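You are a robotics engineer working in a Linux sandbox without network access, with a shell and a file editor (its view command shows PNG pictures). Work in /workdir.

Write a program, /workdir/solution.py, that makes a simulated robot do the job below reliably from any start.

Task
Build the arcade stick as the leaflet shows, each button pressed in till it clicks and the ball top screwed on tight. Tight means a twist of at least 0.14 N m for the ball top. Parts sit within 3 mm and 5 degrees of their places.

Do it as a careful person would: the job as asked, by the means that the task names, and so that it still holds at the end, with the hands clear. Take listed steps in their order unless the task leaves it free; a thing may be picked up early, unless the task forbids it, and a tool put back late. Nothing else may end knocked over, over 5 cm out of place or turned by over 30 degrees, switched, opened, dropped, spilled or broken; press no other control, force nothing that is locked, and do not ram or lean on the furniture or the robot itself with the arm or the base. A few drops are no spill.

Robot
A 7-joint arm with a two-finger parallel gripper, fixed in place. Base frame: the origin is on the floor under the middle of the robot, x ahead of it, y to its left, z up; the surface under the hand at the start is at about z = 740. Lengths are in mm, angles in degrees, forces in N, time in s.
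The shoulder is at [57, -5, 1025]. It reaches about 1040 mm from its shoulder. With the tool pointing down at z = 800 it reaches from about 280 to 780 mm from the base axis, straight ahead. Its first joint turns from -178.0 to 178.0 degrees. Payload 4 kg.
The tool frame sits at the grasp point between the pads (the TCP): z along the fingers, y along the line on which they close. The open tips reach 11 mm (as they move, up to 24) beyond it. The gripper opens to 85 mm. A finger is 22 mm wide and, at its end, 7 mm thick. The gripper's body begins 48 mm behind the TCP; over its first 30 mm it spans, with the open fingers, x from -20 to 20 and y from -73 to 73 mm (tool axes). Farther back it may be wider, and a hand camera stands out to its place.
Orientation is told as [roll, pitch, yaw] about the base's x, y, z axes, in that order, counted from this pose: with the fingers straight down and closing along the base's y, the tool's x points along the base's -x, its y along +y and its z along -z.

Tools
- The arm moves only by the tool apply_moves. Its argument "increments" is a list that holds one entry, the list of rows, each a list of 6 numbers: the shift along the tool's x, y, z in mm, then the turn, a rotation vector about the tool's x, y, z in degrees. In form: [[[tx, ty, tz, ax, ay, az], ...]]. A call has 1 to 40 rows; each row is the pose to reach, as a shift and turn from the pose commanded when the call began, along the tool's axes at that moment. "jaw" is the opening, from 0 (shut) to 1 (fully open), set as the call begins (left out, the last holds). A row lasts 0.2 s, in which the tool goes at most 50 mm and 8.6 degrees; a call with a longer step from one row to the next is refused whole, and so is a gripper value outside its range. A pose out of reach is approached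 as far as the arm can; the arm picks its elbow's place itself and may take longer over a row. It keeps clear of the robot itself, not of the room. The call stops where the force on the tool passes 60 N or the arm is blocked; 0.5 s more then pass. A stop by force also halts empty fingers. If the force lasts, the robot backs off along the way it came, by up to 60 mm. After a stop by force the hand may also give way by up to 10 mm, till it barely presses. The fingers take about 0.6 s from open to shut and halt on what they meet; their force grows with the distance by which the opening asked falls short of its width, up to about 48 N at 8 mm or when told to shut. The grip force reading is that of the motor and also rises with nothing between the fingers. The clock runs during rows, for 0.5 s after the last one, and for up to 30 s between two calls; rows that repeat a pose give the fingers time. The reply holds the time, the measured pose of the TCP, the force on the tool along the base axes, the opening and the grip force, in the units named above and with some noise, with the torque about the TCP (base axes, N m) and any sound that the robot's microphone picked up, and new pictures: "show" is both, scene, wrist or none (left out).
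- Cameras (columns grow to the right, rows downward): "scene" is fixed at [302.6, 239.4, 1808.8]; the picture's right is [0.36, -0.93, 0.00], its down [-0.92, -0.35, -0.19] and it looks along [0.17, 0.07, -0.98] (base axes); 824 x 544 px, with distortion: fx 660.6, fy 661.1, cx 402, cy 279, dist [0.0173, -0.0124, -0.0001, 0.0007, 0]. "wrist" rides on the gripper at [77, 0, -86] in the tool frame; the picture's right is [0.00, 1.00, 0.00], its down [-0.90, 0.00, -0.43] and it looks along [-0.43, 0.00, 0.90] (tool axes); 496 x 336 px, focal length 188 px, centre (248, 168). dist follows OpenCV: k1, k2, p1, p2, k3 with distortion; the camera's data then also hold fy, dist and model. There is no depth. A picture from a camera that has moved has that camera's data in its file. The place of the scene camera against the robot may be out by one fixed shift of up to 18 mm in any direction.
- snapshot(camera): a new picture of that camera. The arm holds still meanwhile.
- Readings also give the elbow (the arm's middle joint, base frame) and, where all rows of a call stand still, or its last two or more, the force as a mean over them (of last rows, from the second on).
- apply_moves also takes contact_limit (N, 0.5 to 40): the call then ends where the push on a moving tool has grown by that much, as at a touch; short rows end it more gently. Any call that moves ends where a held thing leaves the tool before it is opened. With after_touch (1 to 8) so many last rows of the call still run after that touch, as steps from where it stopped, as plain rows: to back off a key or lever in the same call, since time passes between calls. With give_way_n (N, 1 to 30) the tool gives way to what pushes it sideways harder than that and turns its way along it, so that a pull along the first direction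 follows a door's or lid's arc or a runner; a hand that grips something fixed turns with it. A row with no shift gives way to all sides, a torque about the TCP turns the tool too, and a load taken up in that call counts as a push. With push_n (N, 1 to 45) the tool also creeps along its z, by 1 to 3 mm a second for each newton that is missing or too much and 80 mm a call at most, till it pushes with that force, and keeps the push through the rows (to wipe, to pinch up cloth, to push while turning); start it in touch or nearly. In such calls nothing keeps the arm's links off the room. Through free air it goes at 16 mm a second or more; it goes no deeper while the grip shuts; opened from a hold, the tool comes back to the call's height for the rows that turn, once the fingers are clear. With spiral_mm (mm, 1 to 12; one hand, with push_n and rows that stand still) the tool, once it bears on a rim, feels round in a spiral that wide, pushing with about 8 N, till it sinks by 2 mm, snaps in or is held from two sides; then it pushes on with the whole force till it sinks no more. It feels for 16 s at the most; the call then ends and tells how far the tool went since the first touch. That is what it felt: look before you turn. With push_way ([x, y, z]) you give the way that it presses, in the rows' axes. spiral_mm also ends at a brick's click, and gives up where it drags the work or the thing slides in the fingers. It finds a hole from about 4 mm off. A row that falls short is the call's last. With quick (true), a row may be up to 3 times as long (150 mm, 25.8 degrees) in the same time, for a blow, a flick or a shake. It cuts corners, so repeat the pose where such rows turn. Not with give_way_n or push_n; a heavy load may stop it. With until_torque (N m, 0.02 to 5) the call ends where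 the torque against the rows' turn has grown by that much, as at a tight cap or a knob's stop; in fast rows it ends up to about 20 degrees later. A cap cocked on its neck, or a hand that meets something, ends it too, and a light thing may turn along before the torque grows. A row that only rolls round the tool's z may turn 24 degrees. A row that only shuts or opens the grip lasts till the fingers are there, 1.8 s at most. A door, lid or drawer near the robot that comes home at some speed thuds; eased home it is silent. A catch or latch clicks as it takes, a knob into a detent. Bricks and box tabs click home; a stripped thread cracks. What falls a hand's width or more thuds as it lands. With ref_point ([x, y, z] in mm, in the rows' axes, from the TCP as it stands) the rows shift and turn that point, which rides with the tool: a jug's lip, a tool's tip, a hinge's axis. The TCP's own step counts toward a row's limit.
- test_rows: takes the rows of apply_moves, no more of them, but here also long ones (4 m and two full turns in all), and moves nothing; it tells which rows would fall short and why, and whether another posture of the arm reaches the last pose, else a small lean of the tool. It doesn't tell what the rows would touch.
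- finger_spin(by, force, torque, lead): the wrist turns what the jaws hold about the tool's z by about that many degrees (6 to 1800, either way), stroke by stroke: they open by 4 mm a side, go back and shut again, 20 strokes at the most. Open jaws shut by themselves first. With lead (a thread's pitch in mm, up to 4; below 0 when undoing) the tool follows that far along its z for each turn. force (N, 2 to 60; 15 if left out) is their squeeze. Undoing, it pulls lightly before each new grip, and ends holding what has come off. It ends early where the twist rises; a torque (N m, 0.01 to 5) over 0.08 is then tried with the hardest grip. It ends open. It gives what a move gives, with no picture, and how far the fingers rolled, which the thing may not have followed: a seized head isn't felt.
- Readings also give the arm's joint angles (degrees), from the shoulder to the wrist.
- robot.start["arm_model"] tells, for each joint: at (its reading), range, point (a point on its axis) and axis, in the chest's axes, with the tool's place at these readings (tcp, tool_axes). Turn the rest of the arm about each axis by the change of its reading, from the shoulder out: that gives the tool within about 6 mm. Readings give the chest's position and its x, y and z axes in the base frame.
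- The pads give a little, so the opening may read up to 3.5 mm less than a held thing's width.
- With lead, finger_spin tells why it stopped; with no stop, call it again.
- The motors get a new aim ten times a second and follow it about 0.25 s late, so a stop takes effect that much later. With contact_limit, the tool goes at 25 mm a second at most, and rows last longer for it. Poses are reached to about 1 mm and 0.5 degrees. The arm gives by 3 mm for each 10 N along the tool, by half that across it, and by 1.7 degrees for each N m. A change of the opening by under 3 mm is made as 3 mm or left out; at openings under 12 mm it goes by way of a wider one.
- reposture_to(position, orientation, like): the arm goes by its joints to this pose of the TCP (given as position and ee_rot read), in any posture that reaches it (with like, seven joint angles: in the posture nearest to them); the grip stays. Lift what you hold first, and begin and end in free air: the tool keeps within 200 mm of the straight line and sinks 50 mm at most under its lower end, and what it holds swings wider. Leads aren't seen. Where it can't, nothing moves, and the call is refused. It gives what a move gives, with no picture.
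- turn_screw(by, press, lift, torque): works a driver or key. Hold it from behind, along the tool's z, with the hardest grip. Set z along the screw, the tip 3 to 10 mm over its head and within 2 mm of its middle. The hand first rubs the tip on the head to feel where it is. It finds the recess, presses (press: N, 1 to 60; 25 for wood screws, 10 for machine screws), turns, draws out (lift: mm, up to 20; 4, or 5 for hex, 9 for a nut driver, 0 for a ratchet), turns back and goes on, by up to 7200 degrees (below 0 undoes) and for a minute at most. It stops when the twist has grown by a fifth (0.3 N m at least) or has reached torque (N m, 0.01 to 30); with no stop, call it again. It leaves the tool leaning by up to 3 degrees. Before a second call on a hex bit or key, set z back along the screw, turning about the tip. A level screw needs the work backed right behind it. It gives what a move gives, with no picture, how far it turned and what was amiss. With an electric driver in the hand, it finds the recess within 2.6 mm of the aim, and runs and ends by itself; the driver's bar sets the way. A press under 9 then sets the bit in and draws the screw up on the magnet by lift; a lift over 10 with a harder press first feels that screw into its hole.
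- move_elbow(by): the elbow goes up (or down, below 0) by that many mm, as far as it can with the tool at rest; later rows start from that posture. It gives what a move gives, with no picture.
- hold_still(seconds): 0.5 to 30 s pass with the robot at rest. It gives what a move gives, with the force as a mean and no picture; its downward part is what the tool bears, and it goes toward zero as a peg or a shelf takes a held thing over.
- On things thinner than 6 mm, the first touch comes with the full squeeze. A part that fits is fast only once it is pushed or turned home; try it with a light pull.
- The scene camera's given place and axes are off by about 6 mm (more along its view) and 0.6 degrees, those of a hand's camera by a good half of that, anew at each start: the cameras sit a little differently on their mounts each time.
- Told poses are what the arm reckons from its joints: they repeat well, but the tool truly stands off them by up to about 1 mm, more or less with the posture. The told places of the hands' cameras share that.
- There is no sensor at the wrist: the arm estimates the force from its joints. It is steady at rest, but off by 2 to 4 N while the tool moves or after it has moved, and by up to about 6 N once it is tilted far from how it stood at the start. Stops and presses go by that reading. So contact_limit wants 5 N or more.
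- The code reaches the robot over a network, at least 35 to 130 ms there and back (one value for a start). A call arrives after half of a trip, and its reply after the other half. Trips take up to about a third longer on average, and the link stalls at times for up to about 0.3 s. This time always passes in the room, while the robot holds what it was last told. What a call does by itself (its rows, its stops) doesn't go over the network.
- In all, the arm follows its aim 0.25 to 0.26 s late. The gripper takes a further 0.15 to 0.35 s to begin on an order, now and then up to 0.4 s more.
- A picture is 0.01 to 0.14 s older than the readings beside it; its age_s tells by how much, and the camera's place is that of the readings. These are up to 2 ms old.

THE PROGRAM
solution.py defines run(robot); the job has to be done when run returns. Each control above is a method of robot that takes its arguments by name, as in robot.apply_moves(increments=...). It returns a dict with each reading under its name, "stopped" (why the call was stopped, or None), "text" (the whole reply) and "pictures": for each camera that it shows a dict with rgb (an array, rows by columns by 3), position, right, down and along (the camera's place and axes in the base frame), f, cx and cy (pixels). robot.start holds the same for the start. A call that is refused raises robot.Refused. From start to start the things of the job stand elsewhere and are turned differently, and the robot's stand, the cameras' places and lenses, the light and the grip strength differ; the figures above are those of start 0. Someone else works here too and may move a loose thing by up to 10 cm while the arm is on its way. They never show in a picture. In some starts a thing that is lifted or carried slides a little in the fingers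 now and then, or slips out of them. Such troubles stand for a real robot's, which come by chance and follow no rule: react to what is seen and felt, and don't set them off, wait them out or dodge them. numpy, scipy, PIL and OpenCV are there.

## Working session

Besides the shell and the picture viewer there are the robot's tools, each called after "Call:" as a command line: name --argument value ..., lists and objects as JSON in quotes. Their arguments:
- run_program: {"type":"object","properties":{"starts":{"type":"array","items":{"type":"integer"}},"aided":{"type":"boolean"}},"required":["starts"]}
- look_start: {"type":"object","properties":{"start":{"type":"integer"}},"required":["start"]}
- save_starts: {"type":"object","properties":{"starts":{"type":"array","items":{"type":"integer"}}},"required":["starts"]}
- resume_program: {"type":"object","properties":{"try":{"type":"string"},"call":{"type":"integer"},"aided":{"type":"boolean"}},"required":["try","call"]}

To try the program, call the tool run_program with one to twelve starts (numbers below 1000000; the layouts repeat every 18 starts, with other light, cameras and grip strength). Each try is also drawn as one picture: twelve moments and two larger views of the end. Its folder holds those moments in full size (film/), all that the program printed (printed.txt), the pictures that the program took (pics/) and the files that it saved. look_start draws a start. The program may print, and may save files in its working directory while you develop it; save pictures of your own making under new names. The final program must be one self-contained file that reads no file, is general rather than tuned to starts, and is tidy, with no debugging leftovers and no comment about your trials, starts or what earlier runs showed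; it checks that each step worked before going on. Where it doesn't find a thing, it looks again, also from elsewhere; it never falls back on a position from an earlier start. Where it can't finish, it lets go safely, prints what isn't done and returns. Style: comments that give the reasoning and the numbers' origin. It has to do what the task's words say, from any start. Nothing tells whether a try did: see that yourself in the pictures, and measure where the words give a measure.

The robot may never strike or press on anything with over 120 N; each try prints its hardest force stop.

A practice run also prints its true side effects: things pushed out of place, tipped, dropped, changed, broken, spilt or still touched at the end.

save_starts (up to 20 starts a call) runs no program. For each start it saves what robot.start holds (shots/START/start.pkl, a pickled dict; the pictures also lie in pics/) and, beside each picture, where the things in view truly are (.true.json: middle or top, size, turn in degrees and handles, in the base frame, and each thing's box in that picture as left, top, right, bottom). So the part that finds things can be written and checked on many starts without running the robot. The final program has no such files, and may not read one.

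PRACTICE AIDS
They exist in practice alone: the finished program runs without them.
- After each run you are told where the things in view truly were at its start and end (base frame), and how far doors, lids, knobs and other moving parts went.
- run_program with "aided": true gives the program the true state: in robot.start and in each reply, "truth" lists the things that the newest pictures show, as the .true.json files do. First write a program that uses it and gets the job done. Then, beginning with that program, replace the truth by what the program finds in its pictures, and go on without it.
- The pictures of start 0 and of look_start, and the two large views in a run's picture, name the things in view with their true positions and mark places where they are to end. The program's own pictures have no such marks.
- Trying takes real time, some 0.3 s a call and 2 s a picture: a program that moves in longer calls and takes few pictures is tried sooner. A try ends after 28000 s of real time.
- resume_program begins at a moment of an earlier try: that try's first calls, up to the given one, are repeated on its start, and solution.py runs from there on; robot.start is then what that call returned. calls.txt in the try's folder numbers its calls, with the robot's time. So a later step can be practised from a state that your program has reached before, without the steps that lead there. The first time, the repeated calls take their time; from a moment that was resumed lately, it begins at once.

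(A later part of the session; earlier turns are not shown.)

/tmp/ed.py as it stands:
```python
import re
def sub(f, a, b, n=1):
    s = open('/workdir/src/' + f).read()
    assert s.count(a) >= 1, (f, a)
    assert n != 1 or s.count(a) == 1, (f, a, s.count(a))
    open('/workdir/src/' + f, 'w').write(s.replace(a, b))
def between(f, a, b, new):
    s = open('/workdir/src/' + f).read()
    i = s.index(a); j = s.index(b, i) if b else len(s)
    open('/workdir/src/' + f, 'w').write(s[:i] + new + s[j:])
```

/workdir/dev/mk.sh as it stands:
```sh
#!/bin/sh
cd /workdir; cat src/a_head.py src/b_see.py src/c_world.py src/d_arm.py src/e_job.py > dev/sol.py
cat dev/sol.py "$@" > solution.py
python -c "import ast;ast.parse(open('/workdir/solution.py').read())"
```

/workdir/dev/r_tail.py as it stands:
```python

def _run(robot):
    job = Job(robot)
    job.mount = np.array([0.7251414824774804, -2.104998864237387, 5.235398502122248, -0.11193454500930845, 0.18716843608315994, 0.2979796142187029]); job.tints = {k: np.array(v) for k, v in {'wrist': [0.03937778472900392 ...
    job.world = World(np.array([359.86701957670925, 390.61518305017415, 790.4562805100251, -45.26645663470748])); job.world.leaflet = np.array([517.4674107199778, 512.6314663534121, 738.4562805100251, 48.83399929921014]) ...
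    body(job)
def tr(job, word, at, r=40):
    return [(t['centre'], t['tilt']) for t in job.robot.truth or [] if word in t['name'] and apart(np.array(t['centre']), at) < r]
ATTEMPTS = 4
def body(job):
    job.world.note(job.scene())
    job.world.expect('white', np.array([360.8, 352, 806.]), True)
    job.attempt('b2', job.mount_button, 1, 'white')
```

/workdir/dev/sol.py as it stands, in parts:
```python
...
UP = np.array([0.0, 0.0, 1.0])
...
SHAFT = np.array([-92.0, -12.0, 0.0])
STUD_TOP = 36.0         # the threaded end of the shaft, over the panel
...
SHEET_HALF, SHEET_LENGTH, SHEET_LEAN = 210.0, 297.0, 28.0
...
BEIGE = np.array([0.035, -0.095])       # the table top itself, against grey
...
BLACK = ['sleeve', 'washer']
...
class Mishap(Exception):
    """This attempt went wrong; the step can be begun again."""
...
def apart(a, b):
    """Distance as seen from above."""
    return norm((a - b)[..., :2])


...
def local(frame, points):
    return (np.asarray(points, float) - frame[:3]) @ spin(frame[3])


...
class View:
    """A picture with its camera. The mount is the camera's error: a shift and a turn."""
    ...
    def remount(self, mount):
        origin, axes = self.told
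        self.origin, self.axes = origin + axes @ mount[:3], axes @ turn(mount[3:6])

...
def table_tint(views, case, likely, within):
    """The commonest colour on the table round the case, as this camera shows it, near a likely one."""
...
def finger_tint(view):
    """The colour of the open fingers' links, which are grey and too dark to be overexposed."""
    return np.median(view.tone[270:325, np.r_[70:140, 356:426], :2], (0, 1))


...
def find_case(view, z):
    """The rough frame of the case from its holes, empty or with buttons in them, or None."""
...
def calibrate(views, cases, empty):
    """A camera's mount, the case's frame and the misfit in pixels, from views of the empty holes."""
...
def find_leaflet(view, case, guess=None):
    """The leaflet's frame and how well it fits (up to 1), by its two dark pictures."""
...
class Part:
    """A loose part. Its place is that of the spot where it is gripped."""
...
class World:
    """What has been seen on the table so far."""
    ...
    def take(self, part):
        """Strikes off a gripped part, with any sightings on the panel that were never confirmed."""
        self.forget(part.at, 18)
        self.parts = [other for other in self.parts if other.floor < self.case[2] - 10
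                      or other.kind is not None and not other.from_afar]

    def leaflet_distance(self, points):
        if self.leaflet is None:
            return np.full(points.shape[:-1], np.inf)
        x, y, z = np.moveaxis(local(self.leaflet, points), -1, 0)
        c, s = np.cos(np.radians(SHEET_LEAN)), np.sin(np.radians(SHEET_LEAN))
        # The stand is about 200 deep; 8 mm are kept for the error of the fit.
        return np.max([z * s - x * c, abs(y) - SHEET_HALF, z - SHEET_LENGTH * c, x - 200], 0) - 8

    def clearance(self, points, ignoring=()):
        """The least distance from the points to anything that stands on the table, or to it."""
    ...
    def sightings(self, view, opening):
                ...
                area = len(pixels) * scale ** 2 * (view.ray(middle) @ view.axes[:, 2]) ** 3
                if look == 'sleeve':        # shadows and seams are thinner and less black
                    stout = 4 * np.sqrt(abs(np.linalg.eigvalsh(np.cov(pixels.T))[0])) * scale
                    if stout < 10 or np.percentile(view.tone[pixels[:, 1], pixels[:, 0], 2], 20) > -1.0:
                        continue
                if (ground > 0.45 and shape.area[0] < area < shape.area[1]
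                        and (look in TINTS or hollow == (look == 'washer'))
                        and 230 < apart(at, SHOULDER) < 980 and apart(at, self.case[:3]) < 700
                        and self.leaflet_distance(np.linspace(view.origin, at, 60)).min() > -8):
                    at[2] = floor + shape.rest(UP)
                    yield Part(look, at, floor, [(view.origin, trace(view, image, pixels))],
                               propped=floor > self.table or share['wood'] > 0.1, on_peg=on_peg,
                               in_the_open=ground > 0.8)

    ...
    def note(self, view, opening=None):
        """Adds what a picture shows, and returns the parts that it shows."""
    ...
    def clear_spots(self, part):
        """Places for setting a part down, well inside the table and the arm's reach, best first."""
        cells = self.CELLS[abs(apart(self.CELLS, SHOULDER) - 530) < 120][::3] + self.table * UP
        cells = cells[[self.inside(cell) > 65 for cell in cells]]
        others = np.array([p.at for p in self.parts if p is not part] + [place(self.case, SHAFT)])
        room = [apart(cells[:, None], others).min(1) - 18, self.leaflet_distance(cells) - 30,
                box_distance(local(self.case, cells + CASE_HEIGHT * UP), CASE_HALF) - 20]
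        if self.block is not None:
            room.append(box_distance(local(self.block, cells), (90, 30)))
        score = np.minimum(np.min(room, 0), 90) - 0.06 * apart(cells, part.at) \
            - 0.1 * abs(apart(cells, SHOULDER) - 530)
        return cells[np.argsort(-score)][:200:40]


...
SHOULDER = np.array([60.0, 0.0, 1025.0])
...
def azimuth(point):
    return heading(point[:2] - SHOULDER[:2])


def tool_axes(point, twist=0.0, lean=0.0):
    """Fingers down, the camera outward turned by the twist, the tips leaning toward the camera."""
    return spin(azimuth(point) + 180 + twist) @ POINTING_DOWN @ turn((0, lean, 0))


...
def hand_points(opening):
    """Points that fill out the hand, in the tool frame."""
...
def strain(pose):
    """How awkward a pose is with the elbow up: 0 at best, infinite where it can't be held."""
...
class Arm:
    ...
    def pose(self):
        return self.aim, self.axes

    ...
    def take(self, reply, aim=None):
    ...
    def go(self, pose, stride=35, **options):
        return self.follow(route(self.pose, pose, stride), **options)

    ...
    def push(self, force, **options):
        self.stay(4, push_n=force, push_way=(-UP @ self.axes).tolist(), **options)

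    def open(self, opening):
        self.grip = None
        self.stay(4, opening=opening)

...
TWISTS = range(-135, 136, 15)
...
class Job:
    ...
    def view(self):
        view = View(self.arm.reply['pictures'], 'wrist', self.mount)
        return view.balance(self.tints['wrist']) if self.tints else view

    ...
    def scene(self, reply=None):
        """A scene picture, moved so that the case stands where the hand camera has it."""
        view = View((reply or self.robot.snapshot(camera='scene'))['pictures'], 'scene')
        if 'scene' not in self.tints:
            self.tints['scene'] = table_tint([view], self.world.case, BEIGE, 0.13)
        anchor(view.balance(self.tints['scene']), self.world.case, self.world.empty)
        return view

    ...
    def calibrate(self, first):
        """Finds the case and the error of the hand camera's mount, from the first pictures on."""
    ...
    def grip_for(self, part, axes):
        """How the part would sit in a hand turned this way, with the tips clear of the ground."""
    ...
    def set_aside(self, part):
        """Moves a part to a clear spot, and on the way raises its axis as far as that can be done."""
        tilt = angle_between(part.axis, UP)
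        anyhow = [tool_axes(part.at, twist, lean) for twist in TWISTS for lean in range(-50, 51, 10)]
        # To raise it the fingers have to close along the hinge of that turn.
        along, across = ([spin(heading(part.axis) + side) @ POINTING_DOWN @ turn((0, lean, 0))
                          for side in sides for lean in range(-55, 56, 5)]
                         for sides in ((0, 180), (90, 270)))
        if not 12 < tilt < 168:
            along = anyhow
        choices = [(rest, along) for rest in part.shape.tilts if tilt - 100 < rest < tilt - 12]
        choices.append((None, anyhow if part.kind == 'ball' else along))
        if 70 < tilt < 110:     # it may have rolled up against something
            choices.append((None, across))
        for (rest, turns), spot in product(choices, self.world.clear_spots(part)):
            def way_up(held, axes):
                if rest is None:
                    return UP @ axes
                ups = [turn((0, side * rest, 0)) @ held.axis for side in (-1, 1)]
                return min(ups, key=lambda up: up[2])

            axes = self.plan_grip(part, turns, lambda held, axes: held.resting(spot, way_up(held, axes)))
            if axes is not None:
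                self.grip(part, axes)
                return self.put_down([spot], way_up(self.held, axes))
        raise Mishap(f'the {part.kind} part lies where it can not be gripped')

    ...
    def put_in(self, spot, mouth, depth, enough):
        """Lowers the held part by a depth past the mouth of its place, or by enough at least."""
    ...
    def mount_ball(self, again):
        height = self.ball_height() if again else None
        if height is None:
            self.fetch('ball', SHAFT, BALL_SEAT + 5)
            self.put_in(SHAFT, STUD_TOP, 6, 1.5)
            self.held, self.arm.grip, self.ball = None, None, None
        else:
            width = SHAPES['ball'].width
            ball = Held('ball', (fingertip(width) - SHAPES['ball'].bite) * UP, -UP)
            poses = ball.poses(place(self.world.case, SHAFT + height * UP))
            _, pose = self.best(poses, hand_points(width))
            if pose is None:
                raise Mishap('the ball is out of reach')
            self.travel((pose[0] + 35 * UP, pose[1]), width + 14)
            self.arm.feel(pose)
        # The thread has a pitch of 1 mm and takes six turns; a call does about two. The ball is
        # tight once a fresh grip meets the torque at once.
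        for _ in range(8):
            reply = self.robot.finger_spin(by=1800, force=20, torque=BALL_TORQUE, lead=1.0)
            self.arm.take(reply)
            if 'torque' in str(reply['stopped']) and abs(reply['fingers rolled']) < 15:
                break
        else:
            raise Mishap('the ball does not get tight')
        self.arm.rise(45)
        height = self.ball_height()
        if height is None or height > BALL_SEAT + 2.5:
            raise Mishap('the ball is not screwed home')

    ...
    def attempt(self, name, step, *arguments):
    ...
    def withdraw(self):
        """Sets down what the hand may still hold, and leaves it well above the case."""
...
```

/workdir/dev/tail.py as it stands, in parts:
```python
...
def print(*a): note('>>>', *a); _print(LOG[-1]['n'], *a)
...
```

Call:
resume_program --try "030_start1000" --call 272 --aided true

```text
start 1000: the program ran to its end; ended at 631 s after 4 calls; force stops 0; side effects: none; picture: runs/031_start1000/film.png
truly, at the start (base frame, mm): arcade stick case middle [474.0, 456.0, 784.0], turned -166.0 degrees; shaft sleeve middle [145.0, 691.0, 753.0], turned 61.0 degrees; dust washer middle [369.0, 740.0, 762.0], turned -49.0 degrees; red button middle [862.0, 285.0, 752.0], turned -69.0 degrees; yellow button middle [771.0, 161.0, 752.0], turned 176.0 degrees; green button middle [769.0, 471.0, 752.0], turned 40.0 degrees; blue button middle [711.0, 76.0, 752.0], turned 46.0 degrees; green button middle [791.0, 363.0, 752.0], turned -5.0 degrees; blue button middle [571.0, 227.0, 752.0], turned 50.0 degrees; red button middle [652.0, 123.0, 752.0], turned 2.0 degrees; yellow button middle [685.0, 373.0, 752.0], turned -159.0 degrees; white button middle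 [248.0, 667.0, 752.0], turned 43.0 degrees; white button middle [161.0, 774.0, 752.0], turned -99.0 degrees; white button middle [314.0, 595.0, 752.0], turned 92.0 degrees; ball top middle [236.0, 518.0, 757.0], turned -163.0 degrees
truly, at the end (base frame, mm): arcade stick case middle [474.0, 456.0, 784.0], turned -166.0 degrees; shaft sleeve middle [561.0, 490.0, 805.0], turned 30.0 degrees; dust washer middle [561.0, 490.0, 793.0], turned -67.0 degrees; red button middle [407.0, 464.0, 787.0], turned 31.0 degrees; yellow button middle [369.0, 461.0, 787.0], turned 134.0 degrees; green button middle [418.0, 423.0, 787.0], turned 94.0 degrees; blue button middle [444.0, 473.0, 787.0], turned 103.0 degrees; green button middle [476.0, 496.0, 787.0], turned 29.0 degrees; blue button middle [379.0, 420.0, 787.0], turned 64.0 degrees; red button middle [487.0, 455.0, 787.0], turned 44.0 degrees; yellow button middle [454.0, 433.0, 787.0], turned -115.0 degrees; white button middle [431.0, 371.0, 787.0], turned 16.0 degrees; white button middle [394.0, 362.0, 787.0], turned -152.0 degrees; white button middle [468.0, 380.0, 787.0], turned 71.0 degrees; ball top middle [500.0, 507.0, 808.0], turned -142.0 degrees; leaflet middle [753.0, 709.0, 873.0], turned -44.0 degrees
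{'stopped': "stopped in row 5: the force on the tool changed by as much as was asked; the commanded pose now lies on the row's line, as far along as the tool got", 'time_s': 605.5, 'position': [560.7, 490.2, 857.8], 'ee_rot': [-0.1, 0.1, -143.3], 'wrist_force': [3.2, 0.1, -2.7], 'wrist_torque': [0.15, 0.26, 0.17], 'gripper_width': 34.6, 'grasp_force': 53.0, 'joint angles': [48.9, 66.9, 21.8, 28.2, -20.1, 86.6, -2.0], 'elbow': [320.2, 287.9, 1187.9], "joints allow a turn about the tool's z of": [180.0, -180.0], 'chest position': [-0.1, 0.1, 1024.7], 'chest axes': [[1.0, 0.0, -0.0001], [0.0, 1.0, -0.0001], [0.0001, 0.0001, 1.0]], 'stopped in row 5': "the force on the tool changed by as much as was asked; the commanded pose now lies on the row's line, as far along as the tool got"}
[('arcade stick case', [474.0, 456.0, 784.0], 0, -166.0), ('shaft sleeve', [560.0, 490.0, 805.0], 0, 31.0), ('ball top', [560.0, 491.0, 842.0], 0, 163.0)]
time_s: 628.5
position: [558.4, 490.5, 858.6]
ee_rot: [0.6, 0.1, -123.4]
wrist_force: [1.3, -0.3, 0.3]
mean force: [1.21, -0.29, 0.41]
wrist_torque: [0.07, 0.27, 0.11]
gripper_width: 0.0
grasp_force: 41.4
joint angles: [47.6, 66.0, 13.1, 29.3, -11.4, 85.1, 15.4]
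elbow: [324.1, 280.2, 1195.0]
chest position: [-0.2, 0.0, 1024.7]
chest axes: [[1.0, 0.0, 0.0], [0.0, 1.0, 0.0], [0.0, 0.0, 1.0]]
fingers rolled: 160.0
strokes: 2
stopped: the grip shut on nothing
[('arcade stick case', [474.0, 456.0, 784.0], 0, -166.0), ('shaft sleeve', [561.0, 490.0, 805.0], 0, 30.0), ('ball top', [500.0, 507.0, 808.0], 104, -142.0)]
time_s: 630.6
position: [558.4, 490.5, 858.6]
ee_rot: [0.6, 0.1, -123.4]
wrist_force: [1.2, -0.3, 0.5]
mean force: [1.23, -0.27, 0.41]
wrist_torque: [0.08, 0.25, 0.12]
gripper_width: 0.0
grasp_force: 41.3
joint angles: [47.6, 66.0, 13.1, 29.3, -11.4, 85.1, 15.4]
elbow: [324.1, 280.2, 1195.0]
chest position: [-0.2, 0.0, 1024.7]
chest axes: [[1.0, 0.0, 0.0], [0.0, 1.0, 0.0], [0.0, 0.0, 1.0]]
fingers rolled: 0.0
strokes: 0
stopped: the jaws are shut, and hold nothing
```

```bash
cd /workdir && cat > /tmp/bs.py <<'E'
import sys, glob, pickle, numpy as np
for f in sorted(glob.glob('/workdir/runs/02[5-9]_start*/log.pkl')):
    L=pickle.load(open(f,'rb'))
    for i,d in enumerate(L):
        if d['name']=='finger_spin' and L[i-1]['name']!='finger_spin':
            p=L[i-1]; j=i; out=[]
            while L[j]['name']=='finger_spin':
                e=L[j]; out.append((e['fingers rolled'], e['strokes'], (np.array(e['position'])-p['position']).round(1).tolist(), round(e['time_s']-L[j-1]['time_s']))); j+=1
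            r=np.hypot(p['position'][0]-60,p['position'][1])
            print(f.split('/')[3], 'r%.0f'%r, 'z',p['position'][2], 'F', p['wrist_force'], 'q', [round(q) for q in p['joint angles']][2:], out[:2], len(out))
E
./py /tmp/bs.py
```

```text
025_start130 r569 z 856.1 F [0.1, -2.7, 6.3] q [23, 76, -19, 62, 12] [(910.0, 6, [-0.3, -0.4, -2.2], 65), (720.0, 5, [-0.5, -0.7, -2.9], 61)] 4
025_start132 r499 z 857.1 F [-0.4, -1.2, 6.2] q [20, 92, -15, 53, 17] [(930.0, 6, [-0.8, -0.5, -2.6], 64), (720.0, 5, [-0.9, 0.0, -3.5], 61)] 4
025_start138 r585 z 857.7 F [0.6, 0.3, 6.1] q [23, 72, -19, 64, 16] [(910.0, 6, [0.3, 0.3, -1.8], 65), (720.0, 5, [0.6, 0.1, -2.3], 63)] 4
028_start21 r592 z 856.9 F [-0.6, -2.1, 4.7] q [23, 70, -19, 65, 11] [(910.0, 6, [0.5, 0.1, -0.4], 64), (710.0, 5, [0.4, 0.6, -2.0], 62)] 4
028_start23 r530 z 856.7 F [1.8, -1.1, 1.0] q [22, 85, -18, 57, 14] [(920.0, 6, [0.1, 0.4, -1.1], 66), (720.0, 5, [1.0, -0.2, -3.4], 61)] 4
028_start24 r498 z 856.3 F [-1.2, -0.5, 6.4] q [26, 92, -19, 54, 12] [(920.0, 6, [0.0, 0.6, -1.4], 65), (720.0, 5, [0.8, 0.3, -2.3], 60)] 4
028_start28 r702 z 857.6 F [1.3, -1.7, 4.8] q [16, 28, -15, 86, 12] [(890.0, 6, [-1.3, -0.6, -0.7], 64), (720.0, 5, [0.6, 0.6, -1.6], 62)] 4
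028_start32 r547 z 856.5 F [-0.5, -0.8, 7.3] q [2, 81, -1, 57, 8] [(920.0, 6, [-0.3, -0.3, -1.3], 65), (720.0, 5, [0.9, -0.1, -2.3], 62)] 4
028_start39 r591 z 856.7 F [-3.3, 0.4, 6.2] q [18, 70, -15, 64, 8] [(910.0, 6, [0.1, 0.2, -1.1], 64), (710.0, 5, [0.5, -0.6, -2.9], 61)] 4
028_start48 r585 z 856.9 F [-0.5, -1.2, 4.6] q [16, 72, -13, 63, 5] [(910.0, 6, [-0.4, 0.4, -2.0], 66), (710.0, 5, [0.1, 0.3, -2.8], 60)] 4
028_start63 r446 z 857.1 F [1.4, 0.5, 0.9] q [22, 103, -16, 48, 18] [(940.0, 6, [0.2, 0.3, -0.3], 66), (720.0, 5, [-0.4, 0.2, -0.4], 60)] 4
028_start64 r702 z 857.0 F [-0.1, -1.2, -3.3] q [25, 29, -23, 86, 14] [(890.0, 6, [-0.5, -0.8, -1.3], 65), (720.0, 5, [-0.6, -1.2, -1.1], 61)] 4
028_start8 r408 z 856.6 F [0.3, -0.2, -0.3] q [2, 110, -2, 42, 0] [(940.0, 6, [0.0, 0.0, -0.7], 65), (720.0, 5, [-0.9, 0.3, -0.9], 62)] 4
029_start133 r486 z 856.8 F [0.1, 1.0, 6.2] q [16, 95, -12, 51, 14] [(930.0, 6, [0.6, 0.6, -2.0], 65), (720.0, 5, [-0.1, 1.0, -2.7], 62)] 4
029_start135 r445 z 857.2 F [-1.1, 0.3, 1.8] q [20, 103, -14, 47, 18] [(940.0, 6, [-0.4, -0.5, -0.7], 66), (720.0, 5, [-0.7, -0.4, -1.1], 61)] 5
029_start198 r536 z 856.2 F [-0.5, -0.1, 4.4] q [23, 85, -18, 57, 10] [(920.0, 6, [-0.8, -0.5, -1.2], 65), (710.0, 5, [-0.7, -1.0, -2.9], 60)] 4
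029_start199 r659 z 857.6 F [0.2, -2.0, 5.1] q [18, 49, -16, 75, 13] [(900.0, 6, [-0.6, -0.7, -1.3], 66), (720.0, 5, [-0.2, 0.0, -0.8], 61)] 4
029_start200 r547 z 856.6 F [1.4, -2.4, 0.3] q [18, 81, -15, 58, 18] [(920.0, 6, [0.5, -0.3, -0.8], 66), (720.0, 5, [0.1, -0.4, -1.9], 60)] 4
029_start202 r577 z 855.5 F [-0.2, -1.6, 4.0] q [22, 74, -18, 62, 8] [(910.0, 6, [0.3, 0.2, -0.8], 64), (710.0, 5, [-0.8, 0.6, -1.4], 62)] 4
029_start205 r495 z 857.2 F [-1.1, -0.3, 0.4] q [23, 94, -17, 52, 19] [(930.0, 6, [0.2, 0.2, -1.2], 65), (720.0, 5, [0.1, 0.1, -1.5], 60)] 4
029_start209 r500 z 857.2 F [-1.0, -0.5, 0.0] q [14, 92, -10, 53, 14] [(930.0, 6, [0.4, -0.2, -0.9], 66), (720.0, 5, [0.2, -0.5, -0.8], 60)] 4
029_start211 r635 z 857.0 F [-2.4, -1.2, 5.5] q [20, 57, -17, 71, 7] [(900.0, 6, [-0.8, -1.0, -1.2], 65), (710.0, 5, [-0.6, -0.4, -2.3], 60)] 4
029_start213 r576 z 857.0 F [1.3, -0.8, 0.7] q [15, 74, -12, 62, 8] [(910.0, 6, [-0.3, -0.7, -1.1], 66), (720.0, 5, [-0.5, -0.4, -1.1], 60)] 4
029_start214 r541 z 857.5 F [-1.4, 1.0, 3.6] q [14, 83, -11, 57, 15] [(920.0, 6, [0.5, 0.5, -1.7], 66), (720.0, 5, [0.3, 0.3, -2.2], 62)] 4
029_start215 r579 z 857.6 F [0.7, -1.4, 4.6] q [16, 73, -13, 63, 12] [(910.0, 6, [-0.3, 0.2, -2.0], 64), (720.0, 5, [-0.4, -0.4, -3.4], 60)] 4
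```

```bash
cd /workdir && cat > dev/t_tail.py <<'E'

def run(robot):
    np.set_printoptions(precision=1, suppress=True, linewidth=250)
    def T(r): return [(t['name'], t['centre'], t['tilt'], t['yaw']) for t in r.get('truth') or [] if 'ball' in t['name']]
    def S(r): return [r.get(k) for k in ('time_s', 'position', 'ee_rot', 'wrist_force', 'gripper_width', 'fingers rolled', 'strokes', 'stopped', 'heard')], r['joint angles'][2:]
    r = robot.hold_still(seconds=1); print(S(r))
    for k in range(4):
        r = robot.finger_spin(by=130, force=20, torque=0.2, lead=1.0); print(S(r))
        r = robot.snapshot(camera='wrist'); print(T(r))
E
sh dev/mk.sh dev/t_tail.py
```

```text
(no output)
```

Call:
resume_program --try "030_start1000" --call 272 --aided true

```text
start 1000: the program ran to its end; ended at 673 s after 9 calls; force stops 0; side effects: none; picture: runs/032_start1000/film.png
truly, at the start (base frame, mm): arcade stick case middle [474.0, 456.0, 784.0], turned -166.0 degrees; shaft sleeve middle [145.0, 691.0, 753.0], turned 61.0 degrees; dust washer middle [369.0, 740.0, 762.0], turned -49.0 degrees; red button middle [862.0, 285.0, 752.0], turned -69.0 degrees; yellow button middle [771.0, 161.0, 752.0], turned 176.0 degrees; green button middle [769.0, 471.0, 752.0], turned 40.0 degrees; blue button middle [711.0, 76.0, 752.0], turned 46.0 degrees; green button middle [791.0, 363.0, 752.0], turned -5.0 degrees; blue button middle [571.0, 227.0, 752.0], turned 50.0 degrees; red button middle [652.0, 123.0, 752.0], turned 2.0 degrees; yellow button middle [685.0, 373.0, 752.0], turned -159.0 degrees; white button middle [248.0, 667.0, 752.0], turned 43.0 degrees; white button middle [161.0, 774.0, 752.0], turned -99.0 degrees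; white button middle [314.0, 595.0, 752.0], turned 92.0 degrees; ball top middle [236.0, 518.0, 757.0], turned -163.0 degrees
truly, at the end (base frame, mm): arcade stick case middle [474.0, 456.0, 784.0], turned -166.0 degrees; shaft sleeve middle [560.0, 490.0, 805.0], turned 31.0 degrees; dust washer middle [560.0, 491.0, 793.0], turned -66.0 degrees; red button middle [407.0, 464.0, 787.0], turned 31.0 degrees; yellow button middle [369.0, 461.0, 787.0], turned 134.0 degrees; green button middle [418.0, 423.0, 787.0], turned 94.0 degrees; blue button middle [444.0, 473.0, 787.0], turned 103.0 degrees; green button middle [477.0, 496.0, 787.0], turned 29.0 degrees; blue button middle [379.0, 420.0, 787.0], turned 64.0 degrees; red button middle [487.0, 455.0, 787.0], turned 44.0 degrees; yellow button middle [454.0, 433.0, 787.0], turned -115.0 degrees; white button middle [431.0, 371.0, 787.0], turned 16.0 degrees; white button middle [394.0, 362.0, 787.0], turned -152.0 degrees; white button middle [468.0, 380.0, 787.0], turned 71.0 degrees; ball top middle [560.0, 491.0, 841.0], turned 3.0 degrees; leaflet middle [753.0, 709.0, 873.0], turned -44.0 degrees
([607.1, [560.6, 490.1, 859.6], [0.1, 0.1, -143.3], [0.5, -0.7, 0.8], 34.6, None, None, None, None], [21.9, 27.8, -20.0, 86.9, -2.2])
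([615.0, [560.7, 490.4, 858.5], [-0.2, 0.0, 86.8], [0.1, -1.6, 0.5], 48.6, 130.0, 2, None, None], [24.9, 28.0, -22.7, 87.0, -131.3])
[('ball top', [560.0, 491.0, 842.0], 0, 33.0)]
([631.9, [560.8, 490.4, 858.9], [-0.1, 0.2, 76.7], [1.3, 0.1, 0.5], 49.3, 130.0, 2, None, None], [23.8, 27.1, -21.7, 87.7, -141.9])
[('ball top', [560.0, 491.0, 842.0], 0, -97.0)]
([648.7, [561.7, 490.0, 859.0], [-0.2, 0.3, 66.7], [-0.3, 0.1, 1.0], 49.9, 130.0, 2, None, None], [19.5, 26.3, -17.7, 87.8, -152.9])
[('ball top', [560.0, 491.0, 841.0], 0, 133.0)]
([672.7, [560.8, 490.2, 859.5], [0.3, 0.3, 116.8], [0.5, -1.2, 0.8], 50.6, 130.0, 3, None, None], [12.4, 25.7, -11.2, 87.8, -104.7])
[('ball top', [560.0, 491.0, 841.0], 0, 3.0)]
```

```bash
cd /workdir && cat > dev/t_tail.py <<'E'

def run(robot):
    np.set_printoptions(precision=1, suppress=True, linewidth=250)
    def T(r): return [(t['name'], t['centre'], t['tilt'], t['yaw']) for t in r.get('truth') or [] if 'ball' in t['name']]
    def S(r): return [r.get(k) for k in ('time_s', 'position', 'ee_rot', 'wrist_force', 'gripper_width', 'fingers rolled', 'strokes', 'stopped', 'heard')], r['joint angles'][2:]
    for by in (150, 300):
        r = robot.finger_spin(by=by, force=20, torque=0.2, lead=1.0); print(S(r))
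        r = robot.snapshot(camera='wrist'); print(T(r))
E
sh dev/mk.sh dev/t_tail.py; ls runs/031_start1000/film; ./py - <<'E'
import cv2, glob, numpy as np
fs=sorted(glob.glob('/workdir/runs/031_start1000/film/*.png'))
print([cv2.imread(f).shape for f in fs][:2])
E
```

```text
00_0s.png
01_27s.png
02_53s.png
03_87s.png
04_110s.png
05_142s.png
06_187s.png
07_235s.png
08_294s.png
09_413s.png
10_512s.png
11_631s.png
[(400, 640, 3), (400, 640, 3)]
```

Call:
resume_program --try "030_start1000" --call 272 --aided true

```text
start 1000: the program ran to its end; ended at 646 s after 4 calls; force stops 0; side effects: none; picture: runs/033_start1000/film.png
truly, at the start (base frame, mm): arcade stick case middle [474.0, 456.0, 784.0], turned -166.0 degrees; shaft sleeve middle [145.0, 691.0, 753.0], turned 61.0 degrees; dust washer middle [369.0, 740.0, 762.0], turned -49.0 degrees; red button middle [862.0, 285.0, 752.0], turned -69.0 degrees; yellow button middle [771.0, 161.0, 752.0], turned 176.0 degrees; green button middle [769.0, 471.0, 752.0], turned 40.0 degrees; blue button middle [711.0, 76.0, 752.0], turned 46.0 degrees; green button middle [791.0, 363.0, 752.0], turned -5.0 degrees; blue button middle [571.0, 227.0, 752.0], turned 50.0 degrees; red button middle [652.0, 123.0, 752.0], turned 2.0 degrees; yellow button middle [685.0, 373.0, 752.0], turned -159.0 degrees; white button middle [248.0, 667.0, 752.0], turned 43.0 degrees; white button middle [161.0, 774.0, 752.0], turned -99.0 degrees; white button middle [314.0, 595.0, 752.0], turned 92.0 degrees; ball top middle [236.0, 518.0, 757.0], turned -163.0 degrees
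truly, at the end (base frame, mm): arcade stick case middle [474.0, 456.0, 784.0], turned -166.0 degrees; shaft sleeve middle [560.0, 490.0, 805.0], turned 31.0 degrees; dust washer middle [560.0, 491.0, 793.0], turned -66.0 degrees; red button middle [407.0, 464.0, 787.0], turned 31.0 degrees; yellow button middle [369.0, 461.0, 787.0], turned 134.0 degrees; green button middle [418.0, 423.0, 787.0], turned 94.0 degrees; blue button middle [444.0, 473.0, 787.0], turned 103.0 degrees; green button middle [477.0, 496.0, 787.0], turned 29.0 degrees; blue button middle [379.0, 420.0, 787.0], turned 64.0 degrees; red button middle [487.0, 455.0, 787.0], turned 44.0 degrees; yellow button middle [455.0, 433.0, 787.0], turned -115.0 degrees; white button middle [431.0, 371.0, 787.0], turned 16.0 degrees; white button middle [394.0, 362.0, 787.0], turned -152.0 degrees; white button middle [468.0, 380.0, 787.0], turned 71.0 degrees; ball top middle [560.0, 491.0, 841.0], turned 70.0 degrees; leaflet middle [753.0, 709.0, 873.0], turned -44.0 degrees
([614.1, [558.4, 489.4, 862.0], [0.1, -0.1, 67.0], [0.8, -0.2, -1.1], 48.6, 150.0, 2, None, None], [37.2, 29.2, -34.1, 88.6, -148.0])
[('ball top', [556.0, 487.0, 844.0], 12, 10.0)]
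([645.9, [560.5, 490.7, 861.4], [-0.1, 0.3, 126.9], [0.6, -1.0, -0.9], 49.9, 300.0, 3, None, None], [15.7, 27.2, -14.1, 86.9, -93.7])
[('ball top', [560.0, 491.0, 841.0], 0, 70.0)]
```

```bash
cd /workdir && cat > dev/t_tail.py <<'E'

def run(robot):
    np.set_printoptions(precision=1, suppress=True, linewidth=250)
    def T(r): return [(t['name'], t['centre'], t['tilt'], t['yaw']) for t in r.get('truth') or [] if 'ball' in t['name']]
    def S(r): return [r.get(k) for k in ('time_s', 'position', 'ee_rot', 'wrist_force', 'gripper_width', 'fingers rolled', 'strokes', 'stopped', 'heard')], r['joint angles'][2:], T(r)
    r = robot.apply_moves(increments=[[[0]*6]*4], push_n=8, show='wrist'); print(S(r))
    for way in (-1, 1, 1):
        r = robot.apply_moves(increments=[[[0,0,0,0,0,way*24*k] for k in (1,2,3,4,5,6,6)]], push_n=8, show='wrist'); print(S(r))
    r = robot.apply_moves(increments=[[[0,0,-k,0,0,0] for k in (1,2,3,4,5,6,7,7,7)]], show='wrist'); print(S(r))
    r = robot.apply_moves(increments=[[[0,0,k,0,0,0] for k in (1,2,3,4,4,4)]], show='wrist'); print(S(r))
    for by in (1800, 1800, 1800, 1800):
        r = robot.finger_spin(by=by, force=20, torque=0.2, lead=1.0); print(S(r))
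    r = robot.snapshot(camera='wrist'); print(T(r))
E
sh dev/mk.sh dev/t_tail.py
```

```text
(no output)
```

Call:
resume_program --try "030_start1000" --call 272 --aided true

```text
start 1000: the program ran to its end; ended at 810 s after 11 calls; force stops 0; side effects: none; picture: runs/034_start1000/film.png
truly, at the start (base frame, mm): arcade stick case middle [474.0, 456.0, 784.0], turned -166.0 degrees; shaft sleeve middle [145.0, 691.0, 753.0], turned 61.0 degrees; dust washer middle [369.0, 740.0, 762.0], turned -49.0 degrees; red button middle [862.0, 285.0, 752.0], turned -69.0 degrees; yellow button middle [771.0, 161.0, 752.0], turned 176.0 degrees; green button middle [769.0, 471.0, 752.0], turned 40.0 degrees; blue button middle [711.0, 76.0, 752.0], turned 46.0 degrees; green button middle [791.0, 363.0, 752.0], turned -5.0 degrees; blue button middle [571.0, 227.0, 752.0], turned 50.0 degrees; red button middle [652.0, 123.0, 752.0], turned 2.0 degrees; yellow button middle [685.0, 373.0, 752.0], turned -159.0 degrees; white button middle [248.0, 667.0, 752.0], turned 43.0 degrees; white button middle [161.0, 774.0, 752.0], turned -99.0 degrees; white button middle [314.0, 595.0, 752.0], turned 92.0 degrees; ball top middle [236.0, 518.0, 757.0], turned -163.0 degrees
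truly, at the end (base frame, mm): arcade stick case middle [474.0, 456.0, 784.0], turned -166.0 degrees; shaft sleeve middle [560.0, 491.0, 805.0], turned 31.0 degrees; dust washer middle [560.0, 491.0, 793.0], turned -66.0 degrees; red button middle [407.0, 464.0, 787.0], turned 31.0 degrees; yellow button middle [369.0, 461.0, 787.0], turned 134.0 degrees; green button middle [418.0, 423.0, 787.0], turned 94.0 degrees; blue button middle [444.0, 474.0, 787.0], turned 103.0 degrees; green button middle [477.0, 496.0, 787.0], turned 29.0 degrees; blue button middle [379.0, 420.0, 787.0], turned 64.0 degrees; red button middle [487.0, 456.0, 787.0], turned 44.0 degrees; yellow button middle [454.0, 433.0, 787.0], turned -115.0 degrees; white button middle [431.0, 371.0, 787.0], turned 16.0 degrees; white button middle [394.0, 362.0, 787.0], turned -152.0 degrees; white button middle [468.0, 380.0, 787.0], turned 72.0 degrees; ball top middle [560.0, 491.0, 836.0], turned -65.0 degrees; leaflet middle [753.0, 709.0, 873.0], turned -44.0 degrees
([606.9, [560.9, 490.5, 857.8], [0.0, 0.2, -143.3], [0.0, -2.1, 8.0], 34.6, None, None, None, None], [21.8, 28.2, -20.0, 86.4, -2.1], [('ball top', [561.0, 491.0, 842.0], 0, 163.0)])
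([611.4, [561.0, 490.6, 857.8], [0.2, -0.2, 0.7], [-0.7, -0.2, 6.9], 34.6, None, None, None, None], [-0.2, 27.8, 0.2, 85.2, 136.4], [('ball top', [560.0, 491.0, 842.0], 0, -53.0)])
([615.8, [560.7, 490.2, 857.4], [0.0, 0.3, -143.1], [-0.7, -1.9, 7.9], 34.6, None, None, None, None], [16.6, 28.5, -15.2, 85.7, -3.1], [('ball top', [560.0, 491.0, 842.0], 0, 163.0)])
([620.3, [561.0, 490.4, 856.9], [0.0, -0.2, 73.0], [-1.2, -1.9, 7.5], 34.6, None, None, None, None], [32.4, 28.6, -29.9, 87.6, -143.1], [('ball top', [560.0, 491.0, 841.0], 0, 19.0)])
([622.7, [561.1, 490.4, 856.9], [0.0, -0.2, 73.0], [0.2, -0.4, 0.3], 34.6, None, None, None, None], [32.4, 28.6, -29.8, 87.6, -143.2], [('ball top', [560.0, 491.0, 841.0], 0, 19.0)])
([624.4, [561.1, 490.4, 856.9], [0.0, -0.2, 72.9], [-0.6, -1.3, 3.9], 34.6, None, None, None, None], [32.4, 28.6, -29.8, 87.5, -143.2], [('ball top', [560.0, 491.0, 841.0], 0, 19.0)])
([684.5, [561.0, 490.4, 858.0], [0.6, -0.1, 62.8], [-0.1, -1.4, -0.3], 49.6, 730.0, 5, None, None], [20.5, 27.1, -19.5, 87.3, -156.1], [('ball top', [560.0, 491.0, 839.0], 0, 10.0)])
([745.2, [559.3, 489.5, 857.4], [0.0, -0.3, 62.6], [0.7, -0.8, 0.5], 50.9, 720.0, 5, None, None], [18.7, 29.8, -17.1, 85.2, -156.7], [('ball top', [561.0, 491.0, 837.0], 0, 10.0)])
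([797.8, [560.2, 490.1, 857.2], [0.2, 0.3, -130.1], [0.5, -1.1, 0.3], 50.9, 424.0, 5, 'the twist at the wrist rose to the torque asked for', None], [-3.9, 28.4, 3.8, 84.8, 4.4], [('ball top', [560.0, 491.0, 836.0], 0, -63.0)])
([809.8, [560.2, 490.0, 857.4], [0.2, 0.3, -132.2], [0.0, -0.9, 0.5], 50.6, 2.0, 2, 'the twist at the wrist rose to the torque asked for', None], [-3.6, 28.4, 3.5, 84.9, 2.4], [('ball top', [560.0, 491.0, 836.0], 0, -65.0)])
[('ball top', [560.0, 491.0, 836.0], 0, -65.0)]
```

```bash
cd /workdir && cat > /tmp/e1.py <<'E'
import sys; sys.path.insert(0,'/tmp')
from ed import *
f='/workdir/src/e_job.py'
sub(f,"""            self.put_in(SHAFT, STUD_TOP, 6, 1.5)
            self.held, self.arm.grip, self.ball = None, None, None
""","""            self.put_in(SHAFT, STUD_TOP, 6, 1.5)
            # Till its thread has caught it is loose on the stud, and a rolling wrist wanders by a
            # few mm. So the first turn is made in one grip, pressing: back, then all the way on.
            self.arm.push(8)
            for twist in (135, -135):
                self.arm.go((self.arm.aim, tool_axes(self.arm.aim, twist)), push_n=8)
            self.held, self.arm.grip, self.ball = None, None, None
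""")
sub(f,"""            self.arm.take(reply)
            if 'torque' in""","""            self.arm.take(reply)
            if self.arm.opening < 20:
                self.world.dropped.add('red')
                raise Mishap('the ball has come off')
            if 'torque' in""")
E
./py /tmp/e1.py; sed -i "/self.world.dropped.add('red')/d" src/e_job.py; sh dev/mk.sh; cat dev/rp.py; cat > /tmp/t.py <<'E'
import sys, json; sys.path.insert(0,'/workdir/dev')
from sol import *
np.set_printoptions(precision=1, suppress=True, linewidth=200)
def V(n,cam='wrist'):
    p=json.load(open(f'/workdir/runs/030_start1000/pics/{n:03d}_{cam}.json')); p['rgb']=cv2.imread(f'/workdir/runs/030_start1000/pics/{n:03d}_{cam}.png')[...,::-1]
    return View({cam:p},cam)
import glob; print(sorted(glob.glob('/workdir/runs/030_start1000/pics/0[0-2]*png')))
v=V(0,'scene'); case=find_case(v,792); print(case)
case[:2]=474,456
lf,fit=find_leaflet(v,case); print(lf,fit)
for n in (332,333,336,337):
    l2,fit=find_leaflet(V(n),case,lf); print(n,l2,fit, local(l2,(599,705,757)))
E
./py /tmp/t.py
```

```text
import sys,pickle,copy; sys.path.insert(0,'/workdir/dev')
from sol import *
np.set_printoptions(precision=1,suppress=True,linewidth=200)
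_L={}
def log(run):
    run=run if '/' in run else '/workdir/runs/'+run.replace('_','_start')
    if run not in _L: _L[run]={d['n']:d for d in pickle.load(open(run+'/log.pkl','rb'))}
    return _L[run]
def pic(d,cam='wrist'):
    p=dict(d['pictures'][cam]); p['rgb']=cv2.imdecode(p['rgb'],1); return p
def view(d,cam='wrist'):
    s=d['state']; return View({cam:pic(d,cam)},cam,s['mount'] if cam=='wrist' else np.zeros(6)).balance(s['tints'][cam])
N={'ball top':'ball','shaft sleeve':'sleeve','dust washer':'washer'}
def job(d,parts=True):
    class R: start=d; Refused=KeyError
    j=Job(R); s=d['state']; j.mount,j.tints=s['mount'],s['tints']; j.world=w=World(s['case'].copy()); w.leaflet=s['leaflet']; w.filled=dict(s['filled'])
    if s['held']: j.held=Held(*s['held'])
    for t in (d.get('truth') or []) if parts else []:
        k=N.get(t['name'],t['name'].split()[0])
        if k in SHAPES and t['centre'][2]<770: w.parts.append(Part(LOOKS[k],np.r_[t['centre'][:2],w.table+(22 if k=='washer' else SHAPES[k].rest(UP))],w.table+21*(k=='washer'),[],k))
    return j
def axes_of(d): return Rotation.from_euler('xyz',d['ee_rot'],degrees=True).as_matrix()@POINTING_DOWN
['/workdir/runs/030_start1000/pics/000_scene.png', '/workdir/runs/030_start1000/pics/000_wrist.png', '/workdir/runs/030_start1000/pics/003_wrist.png', '/workdir/runs/030_start1000/pics/004_wrist.png', '/workdir/runs/030_start1000/pics/005_wrist.png', '/workdir/runs/030_start1000/pics/007_wrist.png', '/workdir/runs/030_start1000/pics/008_wrist.png', '/workdir/runs/030_start1000/pics/010_wrist.png', '/workdir/runs/030_start1000/pics/012_scene.png', '/workdir/runs/030_start1000/pics/013_wrist.png', '/workdir/runs/030_start1000/pics/014_wrist.png', '/workdir/runs/030_start1000/pics/021_wrist.png']
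[ 472.8  463.1  792.  -165.3]
[685.7 647.1 740.   47.4] 0.9538614588862286
332 [689.2 641.1 740.   46.7] 0.8588596061849397 [-15.3 109.5  17. ]
333 [688.2 639.6 740.   46.3] 0.7498410782756874 [-14.4 109.6  17. ]
336 [692.2 637.5 740.   49.4] 0.5289028296690234 [ -9.3 114.7  17. ]
337 [689.  641.4 740.   46.6] 0.8609010697354476 [-15.5 109.1  17. ]Traceback (most recent call last):
  File "/tmp/e1.py", line 4, in <module>
    sub(f,"""            self.put_in(SHAFT, STUD_TOP, 6, 1.5)
    ~~~^^^^^^^^^^^^^^^^^^^^^^^^^^^^^^^^^^^^^^^^^^^^^^^^^^^^^^
                self.held, self.arm.grip, self.ball = None, None, None
                ^^^^^^^^^^^^^^^^^^^^^^^^^^^^^^^^^^^^^^^^^^^^^^^^^^^^^^
    ...<6 lines>...
                self.held, self.arm.grip, self.ball = None, None, None
                ^^^^^^^^^^^^^^^^^^^^^^^^^^^^^^^^^^^^^^^^^^^^^^^^^^^^^^
    """)
    ^^^^
  File "/tmp/ed.py", line 3, in sub
    s = open('/workdir/src/' + f).read()
        ~~~~^^^^^^^^^^^^^^^^^^^^^
FileNotFoundError: [Errno 2] No such file or directory: '/workdir/src//workdir/src/e_job.py'
```

```bash
cd /workdir && sed -i "s#f='/workdir/src/e_job.py'#f='e_job.py'#; /dropped.add/d" /tmp/e1.py && ./py /tmp/e1.py && sh dev/mk.sh && cat > /tmp/t.py <<'E'
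import sys, json, time; sys.path.insert(0,'/workdir/dev')
from sol import *
np.set_printoptions(precision=1, suppress=True, linewidth=200)
class R: start=dict(position=[450,400,950],ee_rot=[0,0,0],gripper_width=85); Refused=KeyError
j=Job(R); j.world=w=World(np.array([474,456,792,-166.])); w.leaflet=np.array([689,641.3,740,46.6]); w.top=np.float32([[100,400],[600,-100],[1100,400],[500,1100]])
p=Part('red',np.array([599,705,757.5]),740,[], 'ball'); w.parts=[p]
print(apart(p.at,SHOULDER), azimuth(p.at))
for lean in range(-50,51,10):
    row=[]
    for tw in TWISTS:
        axes=tool_axes(p.at,tw,lean); held=j.grip_for(p,axes); pose=(p.at-axes@held.at,axes)
        s=strain(pose); s2=strain((pose[0]+45*UP,axes))
        gap=w.clearance(hand_points(49)@axes.T+pose[0],[p])
        row.append('   -' if s==np.inf or s2==np.inf else '%4.0f'%gap)
    print('%4d'%lean,' '.join(row))
E
./py /tmp/t.py
```

```text
887.4378851502792 52.60067704374954
 -50    -    -    -    -    -    -    -    -    -    -    -    -    -    -    -    -    -    -    -
 -40    -    -    -    -    -    -    -    -    -    -    -    -    -    -    -    -    -    -    -
 -30    -    -    -    -    -    -    -    -    -    -    -    -    -    -    -    -    -    -    -
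 -20    -    -    -    -    -    -    -    -    -    -    -    -    -    -    -    -    -    -    -
 -10    -    -    -    -    -    -    -    -    -    -    -    -    -    -    -    -    -    -    -
   0    -    -    -    -    -    -    -    -    -    -    -    -    -    -    -    -    -    -    -
  10    -    -    -    -    -    -    -    -    -    -    -    -    -    -    -    -    -    -    -
  20    -    -    -    -    -    -    -    -    -    -    -    -    -    -    -    -    -    -    -
  30    -    -    -    -    -    -    -    -    -    -    -    -    -    -    -    -    -    -    -
  40    -    -    -    -    -    -    -   -6    0    1   -5  -10    -    -    -    -    -    -    -
  50    -    -    -    -    -    -    -   -5    -    -    -   -9    -    -    -    -    -    -    -
```

```bash
cd /workdir && cat > /tmp/e1.py <<'E'
import sys; sys.path.insert(0,'/tmp')
from ed import *
sub('c_world.py',"""        # The stand is about 200 deep; 8 mm are kept for the error of the fit.
        return np.max([z * s - x * c, abs(y) - SHEET_HALF, z - SHEET_LENGTH * c, x - 200], 0) - 8
""","""        # The stand is about 200 deep; 5 mm are kept for its ledge and the error of the fit.
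        return np.max([z * s - x * c, abs(y) - SHEET_HALF, z - SHEET_LENGTH * c, x - 200], 0) - 5
""")
sub('c_world.py',"np.linspace(view.origin, at, 60)).min() > -8)","np.linspace(view.origin, at, 60)).min() > -5)")
sub('c_world.py',"self.leaflet_distance(cells) - 30,","self.leaflet_distance(cells) - 35,")
sub('e_job.py',"for twist in TWISTS for lean in range(-50, 51, 10)]","for twist in TWISTS for lean in range(-50, 51, 5)]")
E
./py /tmp/e1.py && sh dev/mk.sh && cat > /tmp/t.py <<'E'
import sys, json; sys.path.insert(0,'/workdir/dev')
from sol import *
def V(n,cam='wrist'):
    p=json.load(open(f'/workdir/runs/030_start1000/pics/{n:03d}_{cam}.json')); p['rgb']=cv2.imread(f'/workdir/runs/030_start1000/pics/{n:03d}_{cam}.png')[...,::-1]
    return View({cam:p},cam)
views=[V(n) for n in (3,4,5,7,8)]
cases=[find_case(v,792) for v in views]
mount,case,mis=calibrate(views,cases,list(range(11))); print(mount,case,mis)
tints={'wrist':table_tint(views,case,finger_tint(views[-1])+BEIGE,0.03),'scene':table_tint([V(0,'scene')],case,BEIGE,0.13)}
lf,fit=find_leaflet(V(0,'scene'),case); v=V(10); v.remount(mount); lf,fit=find_leaflet(v,case,lf); print(lf,fit)
filled=dict(enumerate(['white']*3+['red','yellow','green','blue','green','blue','red','yellow']))
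open('/workdir/dev/r_head.py','w').write(f'''
def make(robot):
    job = Job(robot)
    job.mount = np.array({mount.tolist()}); job.tints = {{k: np.array(v) for k, v in {({k:v.tolist() for k,v in tints.items()})}.items()}}
    job.world = World(np.array({case.tolist()})); job.world.leaflet = np.array({lf.tolist()}); job.world.filled = {filled}
    job.world.wanted -= set(BLACK)
    return job
''')
E
./py /tmp/t.py; cat dev/r_head.py > dev/r_tail.py; cat >> dev/r_tail.py <<'E'
def _run(robot):
    job = make(robot)
    job.world.note(job.scene())
    job.attempt('the ball top', lambda again: job.mount_ball(True))
    job.withdraw()
E
sh dev/mk.sh dev/tail.py dev/r_tail.py
```

```text
[ 0.16199717  2.68731092 -4.97753946  0.08542174  0.00819671 -0.3146582 ] [ 474.36830491  455.84965229  791.2307304  -165.54481968] 0.15686763313621194
[689.01994581 638.67259847 739.2307304   47.09147932] 0.9453652931836216
```

Call:
resume_program --try "030_start1000" --call 281 --aided true

```text
start 1000: the program ran to its end; ended at 964 s after 58 calls; force stops 0; side effects: none; picture: runs/035_start1000/film.png
truly, at the start (base frame, mm): arcade stick case middle [474.0, 456.0, 784.0], turned -166.0 degrees; shaft sleeve middle [145.0, 691.0, 753.0], turned 61.0 degrees; dust washer middle [369.0, 740.0, 762.0], turned -49.0 degrees; red button middle [862.0, 285.0, 752.0], turned -69.0 degrees; yellow button middle [771.0, 161.0, 752.0], turned 176.0 degrees; green button middle [769.0, 471.0, 752.0], turned 40.0 degrees; blue button middle [711.0, 76.0, 752.0], turned 46.0 degrees; green button middle [791.0, 363.0, 752.0], turned -5.0 degrees; blue button middle [571.0, 227.0, 752.0], turned 50.0 degrees; red button middle [652.0, 123.0, 752.0],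 turned 2.0 degrees; yellow button middle [685.0, 373.0, 752.0], turned -159.0 degrees; white button middle [248.0, 667.0, 752.0], turned 43.0 degrees; white button middle [161.0, 774.0, 752.0], turned -99.0 degrees; white button middle [314.0, 595.0, 752.0], turned 92.0 degrees; ball top middle [236.0, 518.0, 757.0], turned -163.0 degrees
truly, at the end (base frame, mm): arcade stick case middle [475.0, 456.0, 784.0], turned -166.0 degrees; dust washer middle [562.0, 489.0, 793.0], turned -69.0 degrees; red button middle [408.0, 464.0, 787.0], turned 31.0 degrees; yellow button middle [369.0, 460.0, 787.0], turned 134.0 degrees; green button middle [418.0, 423.0, 787.0], turned 94.0 degrees; blue button middle [445.0, 473.0, 787.0], turned 103.0 degrees; green button middle [477.0, 496.0, 787.0], turned 29.0 degrees; blue button middle [380.0, 420.0, 787.0], turned 64.0 degrees; red button middle [487.0, 455.0, 787.0], turned 44.0 degrees; yellow button middle [455.0, 432.0, 787.0], turned -115.0 degrees; white button middle [431.0, 371.0, 787.0], turned 16.0 degrees; white button middle [394.0, 361.0, 787.0], turned -152.0 degrees; white button middle [468.0, 380.0, 787.0], turned 71.0 degrees; ball top middle [561.0, 490.0, 836.0], turned -27.0 degrees; peg block middle [369.0, 740.0, 752.0], turned -49.0 degrees; leaflet middle [753.0, 709.0, 873.0], turned -44.0 degrees
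```

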